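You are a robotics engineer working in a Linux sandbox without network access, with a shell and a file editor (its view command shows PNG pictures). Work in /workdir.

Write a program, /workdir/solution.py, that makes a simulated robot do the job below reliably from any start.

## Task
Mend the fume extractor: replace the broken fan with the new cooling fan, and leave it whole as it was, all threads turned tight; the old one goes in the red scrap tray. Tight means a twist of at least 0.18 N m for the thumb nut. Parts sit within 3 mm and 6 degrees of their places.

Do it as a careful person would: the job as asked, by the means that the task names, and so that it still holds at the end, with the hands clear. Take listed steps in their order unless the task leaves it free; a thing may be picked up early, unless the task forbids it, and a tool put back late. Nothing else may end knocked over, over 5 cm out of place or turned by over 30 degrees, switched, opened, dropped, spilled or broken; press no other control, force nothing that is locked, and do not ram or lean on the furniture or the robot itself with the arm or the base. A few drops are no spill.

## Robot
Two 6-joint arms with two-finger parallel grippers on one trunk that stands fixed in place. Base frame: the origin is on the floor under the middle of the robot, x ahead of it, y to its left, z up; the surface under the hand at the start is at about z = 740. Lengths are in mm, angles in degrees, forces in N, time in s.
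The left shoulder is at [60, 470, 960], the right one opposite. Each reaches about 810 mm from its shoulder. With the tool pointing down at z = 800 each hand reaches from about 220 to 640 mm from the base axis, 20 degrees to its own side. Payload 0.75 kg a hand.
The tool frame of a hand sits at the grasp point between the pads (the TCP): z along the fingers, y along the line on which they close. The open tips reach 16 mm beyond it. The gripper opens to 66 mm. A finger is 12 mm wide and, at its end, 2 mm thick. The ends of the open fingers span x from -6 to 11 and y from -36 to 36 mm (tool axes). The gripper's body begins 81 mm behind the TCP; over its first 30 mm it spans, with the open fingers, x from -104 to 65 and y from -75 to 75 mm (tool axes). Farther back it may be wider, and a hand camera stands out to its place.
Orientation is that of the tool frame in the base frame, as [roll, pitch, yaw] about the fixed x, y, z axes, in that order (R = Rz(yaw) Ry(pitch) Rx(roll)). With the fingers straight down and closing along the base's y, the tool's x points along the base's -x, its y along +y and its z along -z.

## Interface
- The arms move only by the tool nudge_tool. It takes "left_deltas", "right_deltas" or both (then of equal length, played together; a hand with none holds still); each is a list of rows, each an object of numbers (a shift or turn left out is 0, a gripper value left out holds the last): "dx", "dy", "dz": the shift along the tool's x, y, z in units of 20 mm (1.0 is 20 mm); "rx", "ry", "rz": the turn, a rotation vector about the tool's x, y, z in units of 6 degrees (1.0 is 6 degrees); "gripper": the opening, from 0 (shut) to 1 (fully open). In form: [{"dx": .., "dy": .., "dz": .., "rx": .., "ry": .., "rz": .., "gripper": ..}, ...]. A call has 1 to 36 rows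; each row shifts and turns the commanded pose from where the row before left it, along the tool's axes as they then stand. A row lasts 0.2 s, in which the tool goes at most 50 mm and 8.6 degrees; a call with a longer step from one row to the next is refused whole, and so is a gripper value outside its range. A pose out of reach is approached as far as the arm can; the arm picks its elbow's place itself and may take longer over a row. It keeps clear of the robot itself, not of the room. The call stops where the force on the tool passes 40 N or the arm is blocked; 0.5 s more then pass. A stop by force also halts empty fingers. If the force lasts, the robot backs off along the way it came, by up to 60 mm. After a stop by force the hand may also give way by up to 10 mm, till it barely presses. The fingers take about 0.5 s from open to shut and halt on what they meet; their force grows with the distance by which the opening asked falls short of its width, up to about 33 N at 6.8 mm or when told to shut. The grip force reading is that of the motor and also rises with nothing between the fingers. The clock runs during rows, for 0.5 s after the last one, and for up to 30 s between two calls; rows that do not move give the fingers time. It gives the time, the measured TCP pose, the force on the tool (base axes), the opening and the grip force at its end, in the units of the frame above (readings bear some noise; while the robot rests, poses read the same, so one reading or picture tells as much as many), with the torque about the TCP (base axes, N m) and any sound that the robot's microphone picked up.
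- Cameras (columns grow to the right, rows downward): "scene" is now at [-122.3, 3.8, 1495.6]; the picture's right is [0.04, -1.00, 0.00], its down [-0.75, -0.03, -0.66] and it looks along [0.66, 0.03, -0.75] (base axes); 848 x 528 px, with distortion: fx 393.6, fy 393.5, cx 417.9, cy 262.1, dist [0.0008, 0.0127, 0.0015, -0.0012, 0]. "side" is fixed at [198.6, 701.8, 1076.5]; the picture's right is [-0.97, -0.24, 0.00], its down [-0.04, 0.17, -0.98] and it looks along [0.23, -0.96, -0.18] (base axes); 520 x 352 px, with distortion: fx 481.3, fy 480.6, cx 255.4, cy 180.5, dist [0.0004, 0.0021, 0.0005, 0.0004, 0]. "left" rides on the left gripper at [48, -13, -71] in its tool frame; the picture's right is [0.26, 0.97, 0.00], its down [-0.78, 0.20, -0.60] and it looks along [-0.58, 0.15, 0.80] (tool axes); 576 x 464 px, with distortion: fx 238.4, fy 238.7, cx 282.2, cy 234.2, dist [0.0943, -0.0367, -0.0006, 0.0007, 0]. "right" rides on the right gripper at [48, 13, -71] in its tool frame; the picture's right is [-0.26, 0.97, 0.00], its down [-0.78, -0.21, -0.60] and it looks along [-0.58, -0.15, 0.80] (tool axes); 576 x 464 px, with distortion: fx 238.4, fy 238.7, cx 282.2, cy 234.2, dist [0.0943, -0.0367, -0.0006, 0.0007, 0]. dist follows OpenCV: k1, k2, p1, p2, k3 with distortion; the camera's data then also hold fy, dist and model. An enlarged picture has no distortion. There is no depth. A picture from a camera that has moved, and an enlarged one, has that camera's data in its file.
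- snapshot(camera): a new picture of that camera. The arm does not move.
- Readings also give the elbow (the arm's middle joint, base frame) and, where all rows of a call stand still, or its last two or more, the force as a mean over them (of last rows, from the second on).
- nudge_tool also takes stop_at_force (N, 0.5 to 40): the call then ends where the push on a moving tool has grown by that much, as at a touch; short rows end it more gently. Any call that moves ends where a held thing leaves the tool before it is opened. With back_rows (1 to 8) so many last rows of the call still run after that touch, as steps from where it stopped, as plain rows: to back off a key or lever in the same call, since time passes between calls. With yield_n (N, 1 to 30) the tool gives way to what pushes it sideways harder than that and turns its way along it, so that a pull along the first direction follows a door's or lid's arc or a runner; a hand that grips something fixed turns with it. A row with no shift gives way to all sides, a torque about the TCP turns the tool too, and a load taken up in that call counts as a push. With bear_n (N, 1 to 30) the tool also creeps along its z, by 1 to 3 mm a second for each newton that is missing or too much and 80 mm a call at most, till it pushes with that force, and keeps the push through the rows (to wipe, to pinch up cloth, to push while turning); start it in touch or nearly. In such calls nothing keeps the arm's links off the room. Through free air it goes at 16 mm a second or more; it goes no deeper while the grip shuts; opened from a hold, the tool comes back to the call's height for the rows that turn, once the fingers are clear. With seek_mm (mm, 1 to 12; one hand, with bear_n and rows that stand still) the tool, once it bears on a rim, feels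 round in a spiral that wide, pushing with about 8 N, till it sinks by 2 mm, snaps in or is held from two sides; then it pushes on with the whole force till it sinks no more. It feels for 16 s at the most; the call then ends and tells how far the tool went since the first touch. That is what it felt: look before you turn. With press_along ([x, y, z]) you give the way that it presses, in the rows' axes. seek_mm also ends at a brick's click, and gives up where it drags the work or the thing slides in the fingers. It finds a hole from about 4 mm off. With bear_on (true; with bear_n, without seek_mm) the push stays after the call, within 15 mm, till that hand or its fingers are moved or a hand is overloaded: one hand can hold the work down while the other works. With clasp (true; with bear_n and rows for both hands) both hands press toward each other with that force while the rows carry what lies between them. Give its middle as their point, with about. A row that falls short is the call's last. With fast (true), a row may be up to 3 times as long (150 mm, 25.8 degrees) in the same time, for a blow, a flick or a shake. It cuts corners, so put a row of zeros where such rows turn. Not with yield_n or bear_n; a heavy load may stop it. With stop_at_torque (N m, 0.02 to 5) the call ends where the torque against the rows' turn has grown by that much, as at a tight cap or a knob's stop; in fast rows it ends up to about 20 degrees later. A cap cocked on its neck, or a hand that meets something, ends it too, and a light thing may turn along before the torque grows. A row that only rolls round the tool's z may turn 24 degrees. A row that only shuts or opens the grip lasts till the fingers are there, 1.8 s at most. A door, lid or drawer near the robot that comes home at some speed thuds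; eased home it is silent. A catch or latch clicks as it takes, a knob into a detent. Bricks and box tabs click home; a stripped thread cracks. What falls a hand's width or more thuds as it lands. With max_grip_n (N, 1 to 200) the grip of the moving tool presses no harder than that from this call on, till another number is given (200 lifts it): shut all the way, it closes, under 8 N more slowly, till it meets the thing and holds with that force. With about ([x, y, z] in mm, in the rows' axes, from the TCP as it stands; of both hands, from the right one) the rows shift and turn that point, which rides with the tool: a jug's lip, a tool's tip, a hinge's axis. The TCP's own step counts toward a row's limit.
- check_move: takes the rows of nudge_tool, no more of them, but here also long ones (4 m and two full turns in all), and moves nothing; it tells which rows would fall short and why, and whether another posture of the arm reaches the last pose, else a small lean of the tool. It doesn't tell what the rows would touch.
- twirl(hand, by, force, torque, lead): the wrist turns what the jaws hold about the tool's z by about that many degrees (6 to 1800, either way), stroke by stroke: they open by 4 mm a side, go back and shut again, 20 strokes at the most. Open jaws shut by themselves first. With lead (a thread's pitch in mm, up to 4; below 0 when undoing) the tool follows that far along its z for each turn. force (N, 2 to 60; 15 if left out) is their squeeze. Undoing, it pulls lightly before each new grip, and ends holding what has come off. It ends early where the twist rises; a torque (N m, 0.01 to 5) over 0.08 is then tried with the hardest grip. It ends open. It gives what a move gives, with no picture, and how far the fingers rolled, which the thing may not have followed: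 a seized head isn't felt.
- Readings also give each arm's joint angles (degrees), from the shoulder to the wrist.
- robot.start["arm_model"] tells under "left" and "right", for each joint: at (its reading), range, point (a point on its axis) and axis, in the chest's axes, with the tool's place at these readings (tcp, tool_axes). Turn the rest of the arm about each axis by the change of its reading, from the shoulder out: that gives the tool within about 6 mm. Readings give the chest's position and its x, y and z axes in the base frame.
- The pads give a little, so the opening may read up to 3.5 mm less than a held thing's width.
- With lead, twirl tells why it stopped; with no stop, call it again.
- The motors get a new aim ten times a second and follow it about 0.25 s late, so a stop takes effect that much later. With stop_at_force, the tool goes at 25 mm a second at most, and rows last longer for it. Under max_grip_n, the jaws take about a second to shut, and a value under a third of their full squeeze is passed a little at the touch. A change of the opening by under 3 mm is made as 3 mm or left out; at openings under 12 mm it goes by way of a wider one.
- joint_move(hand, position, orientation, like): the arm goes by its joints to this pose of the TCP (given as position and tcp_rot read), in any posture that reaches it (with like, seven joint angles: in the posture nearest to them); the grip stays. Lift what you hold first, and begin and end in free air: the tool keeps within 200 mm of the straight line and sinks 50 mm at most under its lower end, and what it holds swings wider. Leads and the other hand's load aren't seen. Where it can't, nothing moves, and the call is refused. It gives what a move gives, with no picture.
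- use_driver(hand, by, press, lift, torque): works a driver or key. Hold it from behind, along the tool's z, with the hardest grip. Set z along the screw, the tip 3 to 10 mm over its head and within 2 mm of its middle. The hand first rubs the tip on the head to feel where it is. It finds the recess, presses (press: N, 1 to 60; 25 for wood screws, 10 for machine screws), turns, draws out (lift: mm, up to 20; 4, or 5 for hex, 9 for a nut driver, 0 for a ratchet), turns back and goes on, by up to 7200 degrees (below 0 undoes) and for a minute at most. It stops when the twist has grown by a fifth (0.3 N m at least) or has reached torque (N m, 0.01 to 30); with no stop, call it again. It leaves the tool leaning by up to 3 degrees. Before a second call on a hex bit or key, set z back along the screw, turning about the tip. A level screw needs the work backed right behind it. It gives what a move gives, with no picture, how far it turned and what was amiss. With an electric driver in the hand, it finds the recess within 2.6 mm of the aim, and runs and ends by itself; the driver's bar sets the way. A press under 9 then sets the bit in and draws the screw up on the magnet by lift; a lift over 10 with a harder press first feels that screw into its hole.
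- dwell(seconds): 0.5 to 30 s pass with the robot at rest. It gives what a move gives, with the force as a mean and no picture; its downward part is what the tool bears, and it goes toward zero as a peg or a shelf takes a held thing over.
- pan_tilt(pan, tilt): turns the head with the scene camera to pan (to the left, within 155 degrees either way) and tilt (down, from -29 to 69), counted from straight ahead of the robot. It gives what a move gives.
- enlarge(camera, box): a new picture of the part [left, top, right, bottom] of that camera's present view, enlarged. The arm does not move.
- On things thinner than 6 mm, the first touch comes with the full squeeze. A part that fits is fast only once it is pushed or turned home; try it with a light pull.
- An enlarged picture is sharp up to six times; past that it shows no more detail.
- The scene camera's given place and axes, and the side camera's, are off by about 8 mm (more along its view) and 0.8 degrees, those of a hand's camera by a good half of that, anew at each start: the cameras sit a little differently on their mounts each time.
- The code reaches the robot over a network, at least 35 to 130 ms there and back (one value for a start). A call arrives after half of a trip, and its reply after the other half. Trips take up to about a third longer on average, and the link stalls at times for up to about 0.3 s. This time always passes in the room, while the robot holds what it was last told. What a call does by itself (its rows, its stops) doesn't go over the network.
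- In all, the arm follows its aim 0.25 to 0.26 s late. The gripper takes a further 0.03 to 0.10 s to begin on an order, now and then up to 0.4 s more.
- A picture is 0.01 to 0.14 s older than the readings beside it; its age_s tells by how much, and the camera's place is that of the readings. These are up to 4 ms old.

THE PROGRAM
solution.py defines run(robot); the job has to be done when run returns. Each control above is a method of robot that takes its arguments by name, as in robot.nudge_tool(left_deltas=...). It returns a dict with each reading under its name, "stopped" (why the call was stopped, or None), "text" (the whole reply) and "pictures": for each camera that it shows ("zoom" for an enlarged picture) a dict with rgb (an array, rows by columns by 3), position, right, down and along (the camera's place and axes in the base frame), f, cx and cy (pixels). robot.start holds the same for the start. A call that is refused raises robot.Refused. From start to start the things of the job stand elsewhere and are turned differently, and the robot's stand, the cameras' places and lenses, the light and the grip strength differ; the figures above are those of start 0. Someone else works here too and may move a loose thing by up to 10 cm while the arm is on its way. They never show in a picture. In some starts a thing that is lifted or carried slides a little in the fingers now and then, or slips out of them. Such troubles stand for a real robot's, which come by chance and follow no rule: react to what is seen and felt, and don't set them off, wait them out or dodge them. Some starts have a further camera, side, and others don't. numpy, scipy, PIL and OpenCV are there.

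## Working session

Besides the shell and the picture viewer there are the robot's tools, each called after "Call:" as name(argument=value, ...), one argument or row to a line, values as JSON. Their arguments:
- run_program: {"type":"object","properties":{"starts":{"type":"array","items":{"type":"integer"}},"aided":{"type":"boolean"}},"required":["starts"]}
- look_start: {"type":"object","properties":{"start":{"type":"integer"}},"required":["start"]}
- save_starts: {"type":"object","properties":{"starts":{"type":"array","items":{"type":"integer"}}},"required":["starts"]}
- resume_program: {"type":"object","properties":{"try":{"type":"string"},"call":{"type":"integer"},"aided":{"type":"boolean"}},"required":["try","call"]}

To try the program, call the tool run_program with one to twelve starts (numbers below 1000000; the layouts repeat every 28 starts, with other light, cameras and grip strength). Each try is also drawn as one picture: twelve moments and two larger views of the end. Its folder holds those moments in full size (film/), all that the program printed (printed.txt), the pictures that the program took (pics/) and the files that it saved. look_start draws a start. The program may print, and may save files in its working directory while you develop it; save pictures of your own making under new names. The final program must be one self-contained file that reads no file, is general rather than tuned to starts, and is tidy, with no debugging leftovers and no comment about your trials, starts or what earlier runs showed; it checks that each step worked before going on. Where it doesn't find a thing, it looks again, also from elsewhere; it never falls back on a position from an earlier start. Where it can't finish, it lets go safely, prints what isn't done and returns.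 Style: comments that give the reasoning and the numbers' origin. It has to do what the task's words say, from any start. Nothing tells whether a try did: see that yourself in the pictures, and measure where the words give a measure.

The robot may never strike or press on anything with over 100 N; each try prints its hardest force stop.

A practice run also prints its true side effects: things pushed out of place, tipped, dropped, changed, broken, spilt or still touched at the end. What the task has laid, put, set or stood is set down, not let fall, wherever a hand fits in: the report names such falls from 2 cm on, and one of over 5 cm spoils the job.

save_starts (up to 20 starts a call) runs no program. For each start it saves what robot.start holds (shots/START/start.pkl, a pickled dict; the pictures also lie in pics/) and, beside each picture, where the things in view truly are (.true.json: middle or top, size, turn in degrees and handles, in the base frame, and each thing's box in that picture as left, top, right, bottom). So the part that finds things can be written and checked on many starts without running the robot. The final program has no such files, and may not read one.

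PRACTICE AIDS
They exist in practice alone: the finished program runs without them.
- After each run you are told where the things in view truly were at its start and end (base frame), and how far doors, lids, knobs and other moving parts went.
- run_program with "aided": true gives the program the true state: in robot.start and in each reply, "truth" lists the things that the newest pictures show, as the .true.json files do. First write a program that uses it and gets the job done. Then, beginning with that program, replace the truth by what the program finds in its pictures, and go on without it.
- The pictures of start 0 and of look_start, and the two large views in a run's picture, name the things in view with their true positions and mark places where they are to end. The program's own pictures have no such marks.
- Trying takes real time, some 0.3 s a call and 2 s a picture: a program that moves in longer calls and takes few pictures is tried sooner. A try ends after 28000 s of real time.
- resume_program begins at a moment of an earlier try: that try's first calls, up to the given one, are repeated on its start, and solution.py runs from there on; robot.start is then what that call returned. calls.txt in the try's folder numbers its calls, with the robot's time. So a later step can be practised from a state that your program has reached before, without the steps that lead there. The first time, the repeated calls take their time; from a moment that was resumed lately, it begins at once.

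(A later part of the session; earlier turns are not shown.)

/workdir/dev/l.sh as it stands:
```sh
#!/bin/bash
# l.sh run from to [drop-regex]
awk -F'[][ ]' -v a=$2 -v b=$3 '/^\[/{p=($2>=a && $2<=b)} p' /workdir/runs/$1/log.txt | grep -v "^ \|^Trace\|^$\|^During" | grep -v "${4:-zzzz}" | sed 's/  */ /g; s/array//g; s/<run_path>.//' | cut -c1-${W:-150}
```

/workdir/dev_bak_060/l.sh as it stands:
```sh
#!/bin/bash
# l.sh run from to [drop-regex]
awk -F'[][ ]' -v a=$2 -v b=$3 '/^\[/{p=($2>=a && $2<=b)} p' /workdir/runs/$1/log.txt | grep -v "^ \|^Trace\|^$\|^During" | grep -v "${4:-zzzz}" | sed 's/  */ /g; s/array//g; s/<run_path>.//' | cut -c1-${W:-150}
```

```bash
cd /workdir/dev; cat p8_job.py
```

```text
# ----------------------------------------------------------------------------------------------
# The job
# ----------------------------------------------------------------------------------------------

FIRM, GENTLE = 200.0, 15.0  # grip limits in N: none, and enough to spin a free nut
SQUEEZE = 9.0  # mm under a thing's width give the full grip; fingers told to shut would flip what slid out of them
TOUCHING = np.zeros(3)  # the force for a move that may touch but isn't to push
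TRIES = 10
FAILURES = (Trouble, ValueError, IndexError, cv2.error)  # the others come of a picture that shows too little for a fit
THREAD = 5.8  # mm above the grille at which a nut's thread begins to bear
STROKE = 300.0  # the wrist rolls 175 degrees either way; a stroke moves a nut by 0.8 mm
TWIST = 0.29  # N m, read twice; the joint's friction and the noise take up to 0.08 of that, and 0.18 is asked


class Job:
    def __init__(self, robot):
        self.bench = Bench(robot)
        self.plan = Planner(self.bench)
        self.home = None  # where the extractor stood at first
        self.fan_side = None  # the seat of the broken fan

    # -- getting about

    def cross(self, hand, goal, opening=None):
        """Go straight up to the height for travel, drawing in if the arm would be too stretched there, then to the goal."""
        rise = [hand.drawn_in(raised(hand.pose()), 7)] if hand.pose()[2, 3] < TRAVEL_Z - 5 else []
        hand.move(*rise, goal, opening=opening, step=35 if self.bench.load(hand) is None else 20, level=self.bench.has_loose_load(hand))

    def park(self, hand):
        """Beside the board, out of the other hand's and the scene camera's way."""
        pose = hand.pose()
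        lean = inv(levelled(pose @ DOWN, pose[2, 3])) @ pose if self.bench.has_loose_load(hand) else DOWN
        goal = upright((310, 420 * hand.side, 980), -10 * hand.side) @ lean
        if norm(hand.miss(goal)) > 40:
            self.cross(hand, goal)
            if self.bench.load(hand) is None:  # over many rows, the command drifts from their sum by some mm
                hand.rebase()

    def travel(self, hand, goal, opening=None):
        """Come down on the goal from above."""
        self.park(self.bench.other(hand))
        self.cross(hand, hand.drawn_in(raised(goal), 7), opening)
        if goal[2, 3] < TRAVEL_Z:
            hand.move(goal, step=15)

    def whole_view(self):
        for hand in self.bench.hands:
            self.park(hand)
        points = self.bench.board_points(50, 20)
        return self.bench.scene_view([points, points + 100 * UP])

    def survey(self, *things):
        """Find the loose things: with the scene camera, and what that doesn't show with the hands' cameras."""
        bench = self.bench
        missing = bench.survey(self.whole_view(), things or bench.loose())
        for hand, x in [(hand, x) for x in (420, 320) for hand in bench.hands[::-1]]:
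            if missing:
                self.travel(hand, self.lookout(hand, x, 160, bench.board))
                missing = bench.survey(hand.view(), missing)
        for thing in missing:  # nothing is touched without another look, which then tells more
            thing.missed += 1
            if thing.local is None:
                raise Trouble(f"the {thing.name} was not found")

    def lookout(self, hand, x, y, target):
        """A pose high over the hand's side of the board, the camera looking toward the target."""
        way = target[:2, 3] - (x, y * hand.side)
        return hand.drawn_in(upright((x, y * hand.side, 930), np.degrees(np.arctan2(way[1], way[0]))) @ DOWN, 2 * SLACK)

    def calibrate(self, hand):
        """Learn how the hand's camera sits, and how far the arm is from its readings."""
        base = self.bench.base
        x, y = base.pose()[:2, 3]
        # Against a plain background over 0.92 of the fingers' edges fit; with the camera 3 mm out, up to 0.85 still do.
        for nearer, aside, least in ((0, 140, 0.92), (90, 130, 0.9), (140, 40, 0.88), (40, 190, 0.85)):
            self.travel(hand, self.lookout(hand, min(x, 430) - nearer, y * hand.side + aside, base.pose()), opening=66)
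            try:
                hand.find_fingers(least)
                return self.bench.look(hand, base, within=45, clear=True)  # 6 degrees at 250 mm, and 15 mm
            except Trouble as trouble:
                print(f"Looking from elsewhere, since {trouble}.")
        raise Trouble(f"the {hand.name} hand's camera could not be calibrated")

    def get_ready(self):
        bench = self.bench
        for hand in bench.hands:
            hand.rebase()
            self.park(hand)
        bench.level_scene()
        self.survey(bench.base)
        for hand in bench.hands:
            self.calibrate(hand)
        self.survey()
        self.home = bench.base.pose()

    # -- taking and leaving things

    def straddle(self, hand, thing, tool):
        """Bring the open fingers over the thing on their way to this pose, looking after each move.

        They clear the cover by only 4 mm, and one that came down on it would topple its loose
        layers. So there they first dip just past its top, which does no harm."""
        bench, root = self.bench, thing.root()
        grip, depth = inv(thing.pose()) @ tool, thing.top() - tool[2, 3] + TIP
        up = unit(UP - tool[:3, 1] * tool[2, 1])  # along the pads, also where the thing lies aslant

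        def tips_at(height):
            return shift(*(depth + height) * up) @ thing.pose() @ grip

        def offset():
            """Along the pads, and toward one of them."""
            view = bench.look(hand, root)
            if root is not thing:
                bench.measure(view, thing, [1.5, 1.5, 3, 2, 2, 2 if thing.period else 0])
            across = hand.pose()[:3, 1]
            return np.abs([np.cross(across, up), across] @ hand.miss(tips_at(0)))
        self.travel(hand, tips_at(44), self.plan.opening(thing))
        bench.look(hand, root)
        for _ in range(4):
            hand.place(tips_at(9), within=2, height=3, tries=2)
            for _ in range(3):
                if np.all(offset() < (2.5 if thing.period else 1.5, 1)):
                    break
                hand.place(tips_at(9), within=0.7, height=4, tries=1)
            if thing.period != 180:
                return
            hand.move(tips_at(-4), step=4, force=TOUCHING)
            if offset()[1] < 3 and hand.miss(tips_at(-4))[2] < 3:
                return
        raise Trouble(f"the fingers don't get past the top of the {thing.name}")

    def grasp(self, hand, thing, tool):
        """Bring the tool to this pose on the thing and take hold."""
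        root, grip = thing.root(), inv(thing.pose()) @ tool
        self.straddle(hand, thing, tool)
        hand.move(thing.pose() @ grip, step=6, force=TOUCHING)
        if abs(hand.miss(thing.pose() @ grip)[2]) > 2:
            hand.move(thing.pose() @ grip, force=TOUCHING)
        if hand.miss(thing.pose() @ grip)[2] > 4.5:
            raise Trouble(f"the fingers did not get down beside the {thing.name}")
        hand.play([hand.rest(), self.width(thing) - SQUEEZE], max_grip_n=FIRM)
        if not self.holds(hand, thing):
            raise Trouble(f"the fingers did not close on the {thing.name}")
        thing.put(hand, inv(hand.pose()) @ thing.pose())
        root.doubt = np.maximum(root.doubt, [1, 1, 0, 0, 0, 1])

    def width(self, thing):
        return 2 * (self.bench.stack if thing is self.bench.base else thing).half[1]

    def holds(self, hand, thing):
        """The pads give a little, so the gap may read 3.5 mm less than the thing's width."""
        return -4 < hand.gap() - self.width(thing) < 2.5

    def lift(self, hand, height):
        """Straight up and slowly, to clear pegs and studs."""
        hand.move(shift(z=height) @ hand.pose(), step=4, force=UP * 0.5)

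    def sinks_to(self, hand, goal):
        hand.move(goal, step=3, force=TOUCHING)
        return hand.miss(goal)[2] < 6

    def release(self, hand, thing, host=None):
        """Open and go up till the fingers are clear."""
        bench = self.bench
        pose = thing.pose()
        hand.play([hand.rest(), self.plan.opening(thing)])
        if host is None:
            bench.lay(thing, pose, 2)
        else:
            thing.put(host, inv(host.pose()) @ pose)
            thing.fallen = False
            host.doubt = np.maximum(host.doubt, [1, 1, 0, 0, 0, 1])
        hand.move(shift(z=thing.top() + TIP + 12 - hand.pose()[2, 3]) @ hand.pose(), step=7, force=TOUCHING)

    def pick(self, thing, stop, lean=36):
        """Take the thing so that it can be left at the stop with no more lean, if need be by way of free spots.

        Gives the hand and the pose that was chosen at the stop."""
        grips = self.plan.grips(thing, lean)
        for _ in range(4):
            choice = self.plan.fetch(thing, grips, stop)
            if choice is not None:
                return self.take(thing, *choice)
            self.set_down(*self.take(thing, *self.plan.relay(thing, grips, stop)))
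        raise Trouble(f"the {thing.name} gets no nearer to its place")

    def take(self, thing, hand, grip, poses):
        on_studs = thing.fallen or thing.period == 180 and thing.host is self.bench.base  # or may be
        self.grasp(hand, thing, poses[0] @ grip)
        self.lift(hand, 68 if on_studs else 16)
        self.bench.look(hand)
        return hand, poses[1]

    def put_aside(self, hand, looking=True):
        """Set the hand's load down on the nearest free spot, if need be the way that it lay before."""
        thing = self.bench.load(hand)
        for stop in (self.plan.aside(thing), self.plan.free_spots(thing, thing.pose()[:3, 3])):
            choice = self.plan.choose(thing, [inv(thing.local)], stop, hands=[hand])
            if choice is not None:
                return self.set_down(hand, choice[2][0], stop.host, looking)
        raise Trouble(f"there is no room for the {thing.name}")

    def move_aside(self, thing, lean=36):
        stop = self.plan.aside(thing)
        # A layer hides the pile from the camera, and a thing that is being turned over tumbles once it is let go.
        self.set_down(*self.pick(thing, stop, lean), stop.host, looking=stop.host is None and not thing.fallen)

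    def set_down(self, hand, pose, host=None, looking=True):
        """Leave the hand's load at this pose on the board, in the tray or on a pile."""
        bench, thing = self.bench, self.bench.load(hand)
        local = pose if host is None else inv(host.pose()) @ pose

        def at(height):
            return shift(z=height) @ (local if host is None else host.pose() @ local) @ inv(thing.local)
        self.travel(hand, at(25 if looking and host is None else 55))
        if looking:
            bench.look(hand, host)
            hand.move(at(8), step=8)
        for height in [-3] if looking else range(46, -4, -7):  # by feel, in steps that can't press hard
            if not self.sinks_to(hand, at(height)):
                break
        self.release(hand, thing, host)
        if looking:
            view = bench.look(hand, thing.root())
            if host is not None:
                bench.measure(view, thing, [5, 5, 3, 3, 3, 5], reach=10)

    def land(self, hand, seat, top, observe, depth=3.5):
        """Lower the load onto pins whose tips are `top` mm over its seat, till it is about `depth` mm on them.

        Their tips guide it from about 1 mm off. Where it stays up, the soft arm presses with about 8 N,
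        and the next try aims a little aside, since the cameras may be out by as much."""
        base, thing = self.bench.base, self.bench.load(hand)
        ends = np.outer(SIDES, [0.8 * thing.half[0] * bool(thing.period), 0, 0])

        def tips():
            return base.pose() @ shift(*aside, top) @ seat

        def offsets():
            return apply(inv(tips()) @ thing.pose(), ends) - ends

        def is_on():
            observe()
            return offsets()[:, 2].max() < 1.5 - depth
        for k in range(12):
            aside = 0.6 * np.sqrt(k) * np.array([np.cos(2.4 * k), np.sin(2.4 * k)])  # evenly over a disc 4 mm wide
            hand.place(shift(z=5) @ tips() @ inv(thing.local), step=4, within=2, height=2.5, tries=2)
            for _ in range(5):
                observe()
                if np.linalg.norm(offsets()[:, :2], axis=1).max() < 0.8:
                    break
                hand.trim(thing.pose(), tips())
            for _ in range(int((offsets()[:, 2].mean() + 10) / 1.5)):
                if offsets()[:, 2].mean() > -depth:
                    hand.trim(thing.pose(), tips(), sink=1.5)
            if is_on():
                return
            if thing.period != 180:  # the cover would swing in the fingers once one end had found its stud
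                hand.seek()
                if is_on():
                    return
            hand.move(shift(z=7 - offsets()[:, 2].min()) @ hand.pose(), step=3, force=TOUCHING)
        raise Trouble(f"the {thing.name} does not go on its pins")

    # -- sliding the extractor

    def slide(self, goal):
        """At 10 N it is too heavy to carry, so it is slid, with 6 N of its weight taken off its rubber feet."""
        bench, base = self.bench, self.bench.base
        choice = self.plan.slide_plan(goal)
        if choice is None:
            raise Trouble("the extractor can't be slid to its place")
        hand, grip = choice
        self.grasp(hand, base, base.pose() @ grip)
        pull = 3.0
        for _ in range(6):
            start = levelled(base.pose(), BOARD_Z)
            if near(start, goal, 8, 6):
                break
            way = goal[:3, 3] - start[:3, 3]
            count = int(max(norm(way) / 5, angle_of(inv(start) @ goal) / 2.5)) + 1
            hand.move(*(between(start, goal, k / count) @ inv(base.local) for k in range(1, count + 1)),
                      force=min(pull, norm(way) / 1.5) * unit(way) + 6 * UP)
            # The soft arm stops 2.5 mm short for each newton that is missing.
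            pull = np.clip(pull + (goal - base.pose())[:3, 3] @ unit(way) / 2.5, 0, 14)
        self.release(hand, base)
        bench.lay(base, base.pose(), 6)
        bench.look(hand, base, within=30)

    def make_room(self):
        """Bring the extractor within reach, and the new fan out of its way first if it has to be."""
        bench, fan = self.bench, self.bench.new_fan
        for _ in range(5):
            goal = self.plan.working_pose()
            if goal is None:
                self.set_down(*self.pick(fan, self.plan.free_spots(fan, (bench.tray.pose()[:3, 3] + fan.pose()[:3, 3]) / 2)))
            elif near(bench.base.pose(), goal, 10, 8):
                return
            else:
                self.slide(goal)
        raise Trouble("the extractor could not be brought within reach")

    def slide_home(self):
        for _ in range(4):
            self.survey(self.bench.base)
            if near(self.bench.base.pose(), self.home, 22, 12):  # 50 mm and 30 degrees would be out of place
< truncated lines 309-427 >
...g(nut), np.r_[back[:5], aim[5]]])
        return snug

    def tighten(self, hand, nut):
        """One stroke with the full grip, in steps that shrink as the twist grows; tells whether the nut is tight.

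        Once it is snug the twist grows by up to 0.027 N m a degree, and at 0.45 N m the whole extractor would turn."""
        hand.place(self.stroke_start(hand, nut, STROKE) @ shift(-1), tries=2)  # nearer the middle of the pads
        first = hand.rest()
        hand.play([first, 0], max_grip_n=FIRM)
        start, turned, twists = hand.pose(), 0.0, [0.0, 0.0]
        while turned < STROKE - 10 and min(twists[-2:]) < TWIST and self.holds(hand, nut) and norm(hand.miss(start)[:2]) < 6:
            step = np.clip((0.4 - max(twists[-3:])) / 0.027, 2.0, 13.0)
            hand.play([hand.rolled(hand.aim, step)] * 2)
            turned += step
            twists.append(hand.read("torque")[2])
        tight = min(twists[-2:]) >= TWIST and self.holds(hand, nut)
        back = hand.rest()
        hand.play([back, self.plan.opening(nut), np.r_[back[:5], first[5]]])
        return tight

    # -- the cover and the fans

    def open_cover(self):
        for piece in self.bench.cover():
            if piece.host is self.bench.base:
                self.move_aside(piece)

    def note_fans(self, side):
        self.fan_side = side
        self.bench.old_fan.put(self.bench.base, fan_seat(side))
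        self.bench.kept_fan.put(self.bench.base, fan_seat(-side))

    def find_broken(self):
        bench, base = self.bench, self.bench.base
        self.note_fans(1)  # either way round, their frames are part of what the open extractor looks like
        for hand in bench.hands:
            self.park(hand)
        view = bench.scene_view(apply(base.pose(), [(120 * x, 70 * y, z) for x, y in SQUARE for z in (0, 100)]))
        light = {side: bench.hub_light(view, base.pose() @ fan_seat(side)) for side in SIDES}
        if abs(light[1] - light[-1]) < 0.5 or max(light.values()) < 0:
            raise Trouble("it is not plain which fan is broken")
        self.note_fans(min(light, key=light.get))

    def scrap_fan(self):
        bench = self.bench
        if bench.old_fan.host is not bench.tray:
            self.set_down(*self.pick(bench.old_fan, self.plan.in_tray()), bench.tray)

    def fit_fan(self):
        bench, base, fan = self.bench, self.bench.base, self.bench.new_fan
        hand, pose = self.pick(fan, self.plan.on_pegs(self.fan_side), lean=23)
        seat = inv(base.pose()) @ pose
        # The fans stand only 1 mm apart, so it passes its neighbour's top 3 mm farther out.
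        for height in (70, 30, 14):
            goal = base.pose() @ shift(3 * self.fan_side, 0, height) @ seat @ inv(fan.local)
            if height == 70:
                self.travel(hand, goal)
            else:
                hand.move(goal, step=8)
            bench.look(hand, base)
        self.land(hand, seat, 6, lambda: bench.look(hand, base))  # the pegs are 6 mm high
        hand.move(base.pose() @ seat @ shift(z=-3) @ inv(fan.local), step=2.5, force=TOUCHING)
        self.release(hand, fan, base)
        bench.measure(bench.look(hand, base, without=fan), fan, [3, 3, 4, 4, 4, 4])
        off = inv(seat) @ fan.local
        if norm(off[:3, 3]) > 2 or angle_of(off) > 4:
            raise Trouble("the new fan does not sit on its pegs")
        fan.local = seat

    def watch_cover(self, piece):
        """The cover hides the base from its own hand's camera, so two other cameras compare them.

        Neither tells distance well, but they look from different sides."""
        bench, base = self.bench, self.bench.base
        hand, guess = piece.host, piece.pose()
        points = [apply(t.pose(), [(x * t.half[0], y * t.half[1], z) for x, y in SQUARE for z in (0, 50)]) for t in (base, piece)]
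        information, pull = [], []
        for view, tilt in ((bench.scene_view(points), 0.15), (bench.other(hand).close_view(points), 3)):
            hiders = view.hiders + [(make_jaws(hand.gap()).joined(GRIPPER), inv(view.pose) @ hand.pose())]
            fit = sight(bench.masked(view, hiders, base), base.shape(True), base.shape(), base.pose(), 20, [10, 10, 10, tilt, tilt, 3])
            if fit.share > GOOD_FIT:
                view.pose = base.pose() @ inv(fit.pose) @ view.pose
                fit = sight(bench.masked(view, hiders, piece), piece.shape(True), piece.shape(), guess, 8, [4, 4, 4, 3, 3, 3])
            if fit.share > GOOD_FIT:
                information.append(fit.information)
                pull.append(fit.information @ twist(inv(guess) @ fit.pose))
        if not information:
            raise Trouble(f"the {piece.name} can't be made out from the side")
        stiffness = np.diag(1 / np.r_[5, 5, 2, np.radians([3, 3, 3])] ** 2)
        piece.local = piece.local @ untwist(np.linalg.solve(sum(information) + stiffness, sum(pull)))

    def put_on_studs(self, piece):
        bench, base, top = self.bench, self.bench.base, STUD_TOP - piece.seat[2, 3]
        hand, pose = self.pick(piece, Stop([base.pose() @ piece.seat], base), lean=23)
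        self.travel(hand, pose @ shift(z=top + 17) @ inv(piece.local))
        watcher, (x, y) = bench.other(hand), pose[:2, 3]
        post = self.lookout(watcher, x - 30, y * watcher.side + 270, pose) @ shift(z=20) @ turn("y", -6)
        watcher.move(watcher.drawn_in(post, SLACK), step=40)
        for _ in range(3):
            self.watch_cover(piece)
            self.land(hand, piece.seat, top, lambda: self.watch_cover(piece))
            # From here the studs guide it, and a correction would only jam it. Their play lets the
            # shroud's rim catch on the fans, so it first goes just past their tops.
            seated = shift(z=pose[2, 3] - piece.pose()[2, 3]) @ hand.pose()
            if all(self.sinks_to(hand, shift(z=height) @ seated) for height in (FAN_H - 10, -2)):
                self.release(hand, piece, base)
                piece.local = piece.seat
                return
            self.lift(hand, top + 9 - hand.miss(seated)[2])
        raise Trouble(f"the {piece.name} does not go down on the studs")

    def close_cover(self):
        for piece in self.bench.cover()[::-1]:
            if piece.host is not self.bench.base:
                self.put_on_studs(piece)
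        self.bench.cover()

    # -- what has fallen

    def likely_places(self):
        """Where the things fell, then where the scene camera shows their colours."""
        bench = self.bench
        yield from (thing.middle() for thing in bench.fallen())
        for thing in bench.fallen():
            yield from bench.patches(bench.unlike(self.whole_view(), thing), thing)[:3]

    def find_fallen(self):
        """Look closely and from several sides till some of the fallen things show; others may lie under them."""
        bench, visited, seen = self.bench, [], []
        for place in self.likely_places():
            if any(norm((place - other)[:2]) < 40 for other in visited):
                continue
            visited.append(place)
            hand = max(bench.hands, key=lambda hand: hand.slack(shift(*place) @ DOWN))
            for yaw, back in ((0, 40), (-65, 100), (65, 100)):  # a layer on edge only shows from the side
                post = upright((max(place[0], 320), place[1], 960), hand.bearing(shift(*place)) + yaw * hand.side) @ shift(-back) @ DOWN
                try:
                    self.travel(hand, hand.drawn_in(post, SLACK), opening=66)
                except Trouble as trouble:
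                    print(f"Looking from elsewhere, since {trouble}.")
                    continue
                seen += bench.spot(hand, place, [thing for thing in bench.fallen() if thing not in seen])
                if bench.fallen()[0] in seen:  # of the layers, the one that was on top
                    break
            if seen:
                return seen
        raise Trouble(f"the fallen {bench.fallen()[0].name} was not found")

    def settle(self, thing):
        """A fallen thing can stay as it is if it lies face up: free on the board, or at its place on the studs."""
        bench, base, pose = self.bench, self.bench.base, thing.pose()
        if not thing.fallen or thing.tip or tilt_of(pose) > (10 if thing.period else 24):  # a nut's outline says little of its tilt
            return
        off = (inv(base.pose()) @ pose)[:3, 3]
        for side, nut in bench.nuts.items():
            lift = off - nut_seat(side)[:3, 3]
            if nut is thing and norm(lift[:2]) < 7 and lift[2] < 10:
                nut.put(base, nut_seat(side, np.clip(lift[2], 0, THREAD)))
                nut.fallen = False
        if thing in bench.layers and norm(off - thing.seat[:3, 3]) < 4:
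            for layer in bench.layers[bench.layers.index(thing):]:  # nothing else could hold it at that height
                layer.put(base, layer.seat)
                layer.fallen = False
        elif abs(pose[2, 3] - BOARD_Z) < 7 and bench.inset(pose[:3, 3]) > 20 and self.plan.can_take(thing):
            thing.fallen = False
            bench.lay(thing, pose, 3)

    def drag(self, thing):
        """Draw a thing that can't be gripped as it lies a little way with the shut fingertips."""
        hand, tool, way = self.plan.drag_plan(thing)
        touch = inv(thing.pose()) @ tool
        self.travel(hand, shift(z=thing.top() - tool[2, 3] + 55) @ tool, opening=66)
        self.bench.look(hand, thing)
        tool = thing.pose() @ touch
        hand.move(shift(z=12) @ tool, opening=0, step=8)
        self.sinks_to(hand, tool)
        sink = (tool[2, 3] - TIP - BOARD_Z - thing.height) * (20 < tilt_of(thing.pose()) < 78)
        hand.move(shift(*way - sink * UP) @ tool, step=3, force=4 * unit(way) - 5 * UP)
        hand.move(raised(hand.pose()), step=10, force=TOUCHING)
        thing.local = shift(*way) @ thing.local

    def retrieve(self):
        """Get all that has fallen to lie face up and free, the uppermost first."""
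        bench, rounds = self.bench, itertools.count()
        while bench.fallen():
            if next(rounds) == 12:
                raise Trouble("what has fallen does not come to lie face up")
            seen = self.find_fallen()
            bench.see_clutter(self.whole_view())
            for thing in seen:
                self.settle(thing)
            if any(thing.fallen for thing in seen):
                thing = min((thing for thing in seen if thing.fallen), key=lambda thing: (thing.fumbled, -thing.middle()[2]))
                thing.fumbled += 1
                if self.plan.can_take(thing):
                    self.move_aside(thing, max(LEANS))
                else:
                    self.drag(thing)
                thing.fumbled -= 1

    # -- the whole

    def stand_back(self):
        """Leave what is gripped but not carried, note what has slipped out, and take the hands out of the way."""
        bench = self.bench
        for hand in bench.hands:
            thing = bench.load(hand)
            if thing is bench.base:
                self.release(hand, thing)
            elif thing is not None and self.holds(hand, thing):
                self.lift(hand, max(TRAVEL_Z - hand.pose()[2, 3], 0))
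            elif thing is not None:
                print(f"The {thing.name} has slipped out of the hand.")
                bench.drop(thing)
            if bench.load(hand) is None and hand.gap() < 36:
                hand.play([hand.rest(), 38])
        for hand in sorted(bench.hands, key=lambda hand: -hand.pose()[2, 3]):
            self.park(hand)

    def empty_hands(self):
        bench = self.bench
        for hand in bench.hands:
            if bench.load(hand) is not None:
                with contextlib.suppress(Trouble):  # then it counts as missed
                    bench.look(hand)
                thing = bench.load(hand)
                bench.see_clutter(self.whole_view())
                self.put_aside(hand, looking=False)
                if thing.missed:
                    bench.drop(thing)
                self.park(hand)

    def recover(self):
        """See where things are now, and get all that is loose to lie face up on the board."""
        bench = self.bench
        self.empty_hands()
        for thing in (*bench.loose(), *bench.nuts.values()):
            if thing.missed > 1 and thing.local is not None and thing not in (bench.base, bench.tray):
                bench.drop(thing)
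        if not bench.fallen():  # or it might cover what is looked for
            self.survey()
        self.retrieve()
        bench.clutter = bench.clutter[:0]

    def check_work(self):
        """With the hands clear, see that the parts are still where they were put."""
        bench = self.bench
        self.survey()
        for part in (bench.old_fan, bench.stack, *bench.nuts.values()):
            bench.measure(bench.scene_view(apply(part.host.pose(), part.host.shape().tops)), part, [3, 3, 3, 3, 3, 3])

    def attempt(self, step):
        """Do a step; after trouble, stand back, see where things are now and try it again."""
        for tried in range(TRIES):
            try:
                if tried:
                    self.stand_back()
                if tried and self.home is not None:
                    self.recover()
                return step()
            except FAILURES as trouble:
                print(f"Try {tried + 1} failed, since {trouble}.")
        raise Trouble(f"{TRIES} tries failed")

    def give_up(self):
        for step in (self.stand_back, self.empty_hands):
            try:
                step()
            except FAILURES as trouble:
                print(f"The hands may not be clear, since {trouble}.")

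    def steps(self):
        return [("find the things", self.get_ready),
                ("bring the extractor within reach", self.make_room),
                ("take off the first nut", lambda: self.unscrew(-1)),
                ("take off the second nut", lambda: self.unscrew(1)),
                ("lift off the cover", self.open_cover),
                ("find the broken fan", self.find_broken),
                ("put the broken fan in the scrap tray", self.scrap_fan),
                ("fit the new fan", self.fit_fan),
                ("put the cover back", self.close_cover),
                ("screw on the first nut", lambda: self.screw_on(1)),
                ("screw on the second nut", lambda: self.screw_on(-1)),
                ("slide the extractor back", self.slide_home),
                ("check the work", self.check_work)]


def run(robot):
    job = Job(robot)
    steps = job.steps()
    for done, (_, step) in enumerate(steps):
        try:
            job.attempt(step)
        except Trouble:
            job.give_up()
            print("Not done: " + "; ".join(name for name, _ in steps[done:]) + ".")
            return
    print("The extractor is mended and the broken fan lies in the scrap tray.")
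```

```bash
cd /workdir/dev; sed -n 305,432p p8_job.py
```

```text
    def slide_home(self):
        for _ in range(4):
            self.survey(self.bench.base)
            if near(self.bench.base.pose(), self.home, 22, 12):  # 50 mm and 30 degrees would be out of place
                return
            self.slide(self.home)
        raise Trouble("the extractor did not slide back")

    # -- the nuts

    def nut_hand(self, side):
        tool = self.bench.base.pose() @ nut_seat(side) @ NUT_GRIP
        return max(self.bench.hands, key=lambda hand: hand.slack(tool))

    def stroke_start(self, hand, nut, angle):
        """The tool on the nut, rolled back by half of the coming stroke."""
        tool = levelled(nut.pose(), nut.pose()[2, 3]) @ NUT_GRIP
        return upright(nut.pose()[:3, 3], hand.bearing(tool) + angle / 2) @ NUT_GRIP

    def nut_lift(self, hand, side, turned=True):
        """Look how many mm the nut stands above the grille.

        The camera tells the way to the nut far better than its distance. So the line of sight is cut
        with the nut's known height before it is turned, which tells where its stud is, and later with that stud."""
        bench, base, nut = self.bench, self.bench.base, self.bench.nuts[side]
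        base.doubt = np.maximum(base.doubt, [4, 4, 0, 0, 0, 3])  # a stroke may have shifted it
        view, before, seat = bench.look(hand, base), nut.local[:3, 3], nut_seat(side)[:3, 3]
        bench.measure(view, nut, [1.5, 1.5, 3, 0.5, 0.5, 0])
        eye = (inv(base.pose()) @ view.pose)[:3, 3] - NUT_H * UP
        ray = (nut.local[:3, 3] - eye) / (nut.local[2, 3] - eye[2])  # per mm of height
        height = eye[2] + (before - eye)[:2] @ ray[:2] / (ray[:2] @ ray[:2]) if turned else before[2]
        lift = np.clip(height - seat[2], 0, THREAD)
        nut.local = shift(*(eye + ray * (seat[2] + lift - eye[2])))
        if norm((nut.local[:3, 3] - seat)[:2]) > 5:
            bench.drop(nut)
            raise Trouble("the nut is not seen on its stud")
        return lift

    def reach_nut(self, hand, side, angle):
        nut = self.bench.nuts[side]
        self.travel(hand, shift(z=45) @ self.stroke_start(hand, nut, angle), self.plan.opening(nut))
        self.bench.look(hand, self.bench.base)
        hand.place(shift(z=18) @ self.stroke_start(hand, nut, angle), within=2, height=3, tries=2)
        return self.nut_lift(hand, side, turned=False)

    def comes_off(self, hand, side):
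        """Pull at the gripped nut, too lightly to lift the extractor; let go of it if it doesn't follow."""
        bench, nut, seated = self.bench, self.bench.nuts[side], hand.pose()
        on_stud = nut.local
        nut.put(hand, NUT_GRIP)
        try:
            hand.move(shift(z=8) @ seated, step=3, force=TOUCHING)
            bench.look(hand, bench.base)
            if (inv(bench.base.pose() @ nut_seat(side)) @ nut.pose())[2, 3] > 10:
                return True
        except Trouble as trouble:
            print(f"Taking hold of the nut anew, since {trouble}.")
        nut.put(bench.base, on_stud)
        hand.move(seated, step=3, force=TOUCHING)
        hand.play([hand.rest(), self.plan.opening(nut)])
        return False

    def unscrew(self, side):
        bench, nut, hand = self.bench, self.bench.nuts[side], self.nut_hand(side)
        if nut.host is not bench.base:
            return
        lift, spare = self.reach_nut(hand, side, -STROKE), 4
        for _ in range(20):
            hand.place(self.stroke_start(hand, nut, -STROKE), tries=2)
            aim = hand.rest()
            # A free nut rises no farther. Four strokes after it seemed nearly free it surely is.
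            spare -= lift > THREAD - 1.6
            if spare > 0:
                hand.play([aim, 0, hand.rolled(aim, -STROKE), self.plan.opening(nut), aim], max_grip_n=FIRM if lift < 0.5 else GENTLE)
                lift = self.nut_lift(hand, side)
                continue
            hand.play([aim, self.width(nut) - SQUEEZE, hand.rolled(aim, -STROKE)], max_grip_n=GENTLE)
            if self.comes_off(hand, side):
                self.lift(hand, 10)
                return self.put_aside(hand)
            lift, spare = self.reach_nut(hand, side, -STROKE), 3
        raise Trouble("the nut does not come undone")

    def start_nut(self, side):
        """Set a loose nut on its stud."""
        bench, nut, base = self.bench, self.bench.nuts[side], self.bench.base
        hand, pose = self.pick(nut, Stop(nut.turns(base.pose() @ nut_seat(side)), base), lean=0)
        seat = inv(base.pose()) @ pose
        self.travel(hand, pose @ shift(z=70) @ inv(nut.local))
        bench.look(hand, base)  # from up here the camera sees the extractor's outline, not just the slots
        hand.move(base.pose() @ seat @ shift(z=26) @ inv(nut.local), step=12)
        bench.look(hand, base)
        self.land(hand, seat, STUD_TOP - DECK_Z - STACK_H, lambda: bench.look(hand, base), depth=4.7)  # of 6.2 to the thread
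        hand.move(base.pose() @ seat @ shift(z=THREAD - 3) @ inv(nut.local), step=2.5, force=TOUCHING)
        self.release(hand, nut, base)
        nut.local = nut_seat(side, THREAD)

    def screw_on(self, side):
        nut, quick = self.bench.nuts[side], 0
        if nut.host is not self.bench.base:
            self.start_nut(side)
            quick = 5  # of the 7 strokes that it takes; a quick one on a seated nut would drag the extractor round
        hand = self.nut_hand(side)
        self.reach_nut(hand, side, STROKE)
        for stroke in range(quick + 12):
            if stroke < quick:
                quick, tight = 0 if self.spin_on(hand, nut) else quick, False
            else:
                tight = self.tighten(hand, nut)
            lift = self.nut_lift(hand, side)
            if tight and lift < 3.5:  # the camera is good to about 2 mm in height
                nut.local = nut_seat(side)
                return hand.move(shift(z=30) @ hand.pose(), step=10)
        raise Trouble("the nut does not come tight")

    def spin_on(self, hand, nut):
        """One quick, light stroke; tells whether the nut got hard to turn before its end."""
        hand.place(self.stroke_start(hand, nut, STROKE), tries=2)
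        aim = hand.rest()
        pressed = aim + hand.pushing(aim, -3 * UP)
        snug = hand.play([aim, 0, pressed, hand.rolled(pressed, STROKE)], max_grip_n=GENTLE, stop_at_torque=0.15)
        back = hand.rest()
        hand.play([back, self.plan.opening(nut), np.r_[back[:5], aim[5]]])
        return snug

    def tighten(self, hand, nut):
        """One stroke with the full grip, in steps that shrink as the twist grows; tells whether the nut is tight.
```

```bash
cd /workdir/dev; W=260 ./l.sh 070_start303 405 450 | cut -c1-260 | head -120; ls /workdir/runs/070_start303/pics | sed -n 1,400p | tail -40
```

```text
[405 654] r 2 [419.3 -27.2 859.9] F [3.4 3.2 1.5] Tz -0.01 gap 24.8 grip 33 
[406 655] r 2 [418.8 -27.2 858. ] F [-4.8 -5.1 -0.5] Tz -0.01 gap 24.8 grip 33 
[407 656] r 2 [418.9 -27.2 857.9] F [-2.1 -2.8 1.7] Tz 0.02 gap 24.8 grip 33 
[408 657] r 2 [418.9 -27.1 857.8] F [-1.9 -1.2 4.6] Tz -0.01 gap 24.8 grip 33 
[409 657] fit find_load thumb nut 0.83 55 [ 0.1 0.1 -0.2 -0. -0.3 -0. ]
[409 657] load [ 4.4 -0.5 18.7] tilt 1
[409 657] fit look extractor 0.97 235 [-0.2 -0.2 -0.1 -0. 0.2 0. ]
[409 657] err right [-0.9 -0.6 -0.1 0.9 0.6 -2.7] [-13.4 3.7 -3.2]
[409 657] T nut[413,-28,850]/-1/0
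[409 657] LANDED thumb nut [-0.3 -0.5 -4.8]
[410 658] r 3 [418.8 -27.2 858. ] F [7.1 8.7 2.2] Tz 0.0 gap 24.8 grip 33 
[410 658] release right thumb nut extractor
[411 659] r 2 [38] [418.8 -27.1 858. ] F [4.1 4.7 0.2] Tz -0.01 gap 37.8 
[412 661] r 5 [418.5 -27.5 879.2] F [ 0. 0.5 -3.3] Tz -0.01 gap 37.8 
[413 668] r 31 [38] [414.5 -27.9 901.3] F [-1.2 -1.9 0.3] Tz 0.0 gap 37.8 
[414 668] fit look extractor 0.80 453 [-7.5 0.4 -0.1 -0.6 -0.1 -0. ]
[414 668] err right [-0.4 -0.4 -0.1 1. 0.8 -2.1] [-12.1 6.2 -1. ]
[414 668] T nut[412,-25,844]/3/31
[415 670] r 5 [417.7 -35.2 874.1] F [ 9.3 11. 0.3] Tz -0.02 gap 37.8 
[416 670] fit look extractor 0.78 356 [ 0.3 -0.2 -0.1 0.1 -0.1 -0. ]
[416 670] err right [-0.4 -0.4 -0.1 0.9 0.7 -2.1] [-12.1 6.2 -1. ]
[416 670] fit measure thumb nut 0.54 31 [12. -3.2 0.5 -0.3 -1.8 -1.2]
[416 670] Traceback (most recent call last):
Trouble: the thumb nut is not where it should be
[416 670] stand_back
[417 677] r 30 [ 323.4 -426.8 978.2] F [4.9 0.9 0.7] Tz 0.0 gap 37.8 
[418 678] survey
[419 678] fit survey extractor 0.82 618 [-0.7 -0.4 0.1 0.5 -0.1 0.6]
[419 678] fit survey scrap tray 0.80 219 [-0.2 0.7 -0.5 -0.2 -0.2 0.3]
[419 678] retrieve
[420 685] r 29 [38] [418.8 -33.8 903.8] F [-7.4 -9.8 -1.4] Tz -0.04 gap 37.8 
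[421 685] fit look extractor 0.76 386 [ 0.8 0.2 0. -0.1 -0. -0.6]
[421 685] err right [-0.4 -0.4 -0.1 0.9 0.8 -2.1] [-11.9 6.2 -0.9]
[422 687] r 5 [418.4 -34.8 875.6] F [1.5 1.6 2.5] Tz 0.02 gap 37.8 
[423 687] fit look extractor 0.77 345 [-0.1 0.1 0.2 0.1 -0.1 -0.1]
[423 687] err right [-0.4 -0.4 -0.1 0.8 0.8 -2.1] [-11.9 6.2 -0.9]
[423 687] fit measure thumb nut 0.29 19 [ 7.9 -5.1 -0.6 -2.2 -0.8 -1.2]
[423 687] Traceback (most recent call last):
Trouble: the thumb nut is not where it should be
[423 687] stand_back
[424 695] r 30 [ 324.2 -426.2 979.2] F [4.6 1. 0. ] Tz -0.02 gap 37.8 
[425 695] retrieve
[426 699] r 15 [66] [393. -66.8 957.4] F [-4. -5.8 -1. ] Tz -0.04 gap 65.9 
[427 699] fit look extractor 0.88 408 [-1.9 0. -1.3 0.7 0.5 0.1]
[427 699] err right [-0.4 -1.2 0.7 1.1 0.2 -2.2] [-12.2 5.3 -4.4]
[429 699] RECO thumb nut [432. 18.4 757.8] [399.3 -19.9 845. 62.4 31.1] [(69, 0.96, 31, 839), (68, 0.94, 31, 838), (68, 0.94, 30, 838)]
[430 705] r 14 [ 331.4 -425.6 985.2] F [5.5 1.1 0.3] Tz -0.02 gap 65.9 
[432 706] choose thumb nut ('right', 'lean 40', [([400.7, -23.3, 839. , 112.9])])
[432 706] choose cover ('left', 'lean 0', [([371.5, 23.9, 788. , 122.4]), ([455.8, 156.1, 748. , 119.3])])
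[432 706] choose thumb nut ('right', 'lean 36', [([400.7, -23.3, 839. , 112.9]), ([472.7, -84.1, 748. , 119.3])])
[432 706] grasp right thumb nut
[433 714] r 19 [38] [411.5 -20.4 912.7] F [-8.4 -8.6 -1. ] Tz -0.02 gap 37.8 
[434 714] fit look thumb nut 0.93 67 [ 0.8 0.2 1.1 2.5 -1.6 1.1]
[434 714] err right [-0.4 -1.2 0.7 0.9 0.2 -2.2] [-12.2 5.2 -4.4]
[435 716] r 6 [412. -20.7 876.8] F [0.6 0.7 2.4] Tz 0.03 gap 37.8 
[436 716] fit look thumb nut 0.89 65 [-0.5 -0.1 -0. -2.5 1.4 -1. ]
[436 716] err right [-0.4 -1.2 0.7 1. 0.2 -2.2] [-12.2 5.3 -4.4]
[437 718] r 5 [411.7 -19.4 854.6] F [ 8.1 9.6 -0.9] Tz -0.04 gap 37.8 
[438 719] r 2 [14] [411.6 -19.3 855.1] F [-4.8 -5.9 -0.4] Tz -0.01 gap 23.2 grip 31 
[438 719] lift right
[439 723] r 19 [412.3 -17.5 926.7] F [-1.6 -2. -3. ] Tz -0.02 gap 23.2 grip 32 
[440 723] fit find_load thumb nut 1.00 51 [ 0.1 -1.5 0.4 -0.8 0.5 -0. ]
[440 723] load [ 9. -0.2 18.8] tilt 36
[440 723] T nut[414,-23,916]/3/31
[440 723] set_down right
[441 725] r 7 [491.9 -94.6 893.2] F [1.7 0. 2.2] Tz 0.11 gap 23.2 grip 31 
[442 727] r 7 [487.6 -93.2 818.9] F [ 2.1 -0.1 2.5] Tz 0.12 gap 23.2 grip 31 
[443 729] r 5 [486.9 -93.8 808.8] F [2.5 0.2 1.4] Tz 0.12 gap 23.2 grip 32 
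[444 730] r 4 [487.9 -91.7 802.3] F [-11. -5.1 0.9] Tz -0.12 gap 23.2 grip 31 
[445 732] r 4 [485.5 -92.9 793.2] F [1.3 0.7 1.7] Tz 0.13 gap 23.2 grip 31 q6 -101.1 
[446 733] r 3 [485.3 -92.9 787.5] F [-8.5 -5. 2.1] Tz 0.07 gap 23.2 grip 31 
[447 734] r 4 [484.1 -93.6 777.8] F [-7.2 -3.3 2.1] Tz 0.0 gap 23.2 grip 31 
[448 736] r 3 [486.8 -91.7 774.9] F [-8.5 -4.9 1.7] Tz 0.09 gap 23.2 grip 31 
[449 737] r 4 [485.7 -92.8 765.6] F [2.9 1.8 2.7] Tz 0.08 gap 23.2 grip 31 
[450 738] r 3 [486.6 -91.9 765.2] F [-11.1 -7.6 8.2] Tz -0.06 gap 23.2 grip 31 
[450 738] release right thumb nut
552_right.json
552_right.png
557_right.json
557_right.png
562_right.json
562_right.png
568_right.json
568_right.png
572_right.json
572_right.png
575_right.json
575_right.png
604_right.json
604_right.png
632_right.json
632_right.png
648_right.json
648_right.png
653_zoom.json
653_zoom.png
655_left.json
655_left.png
657_left.json
657_left.png
659_left.json
659_left.png
665_left.json
665_left.png
668_zoom.json
668_zoom.png
670_zoom.json
670_zoom.png
671_zoom.json
671_zoom.png
672_zoom.json
672_zoom.png
673_zoom.json
673_zoom.png
674_zoom.json
674_zoom.png
```

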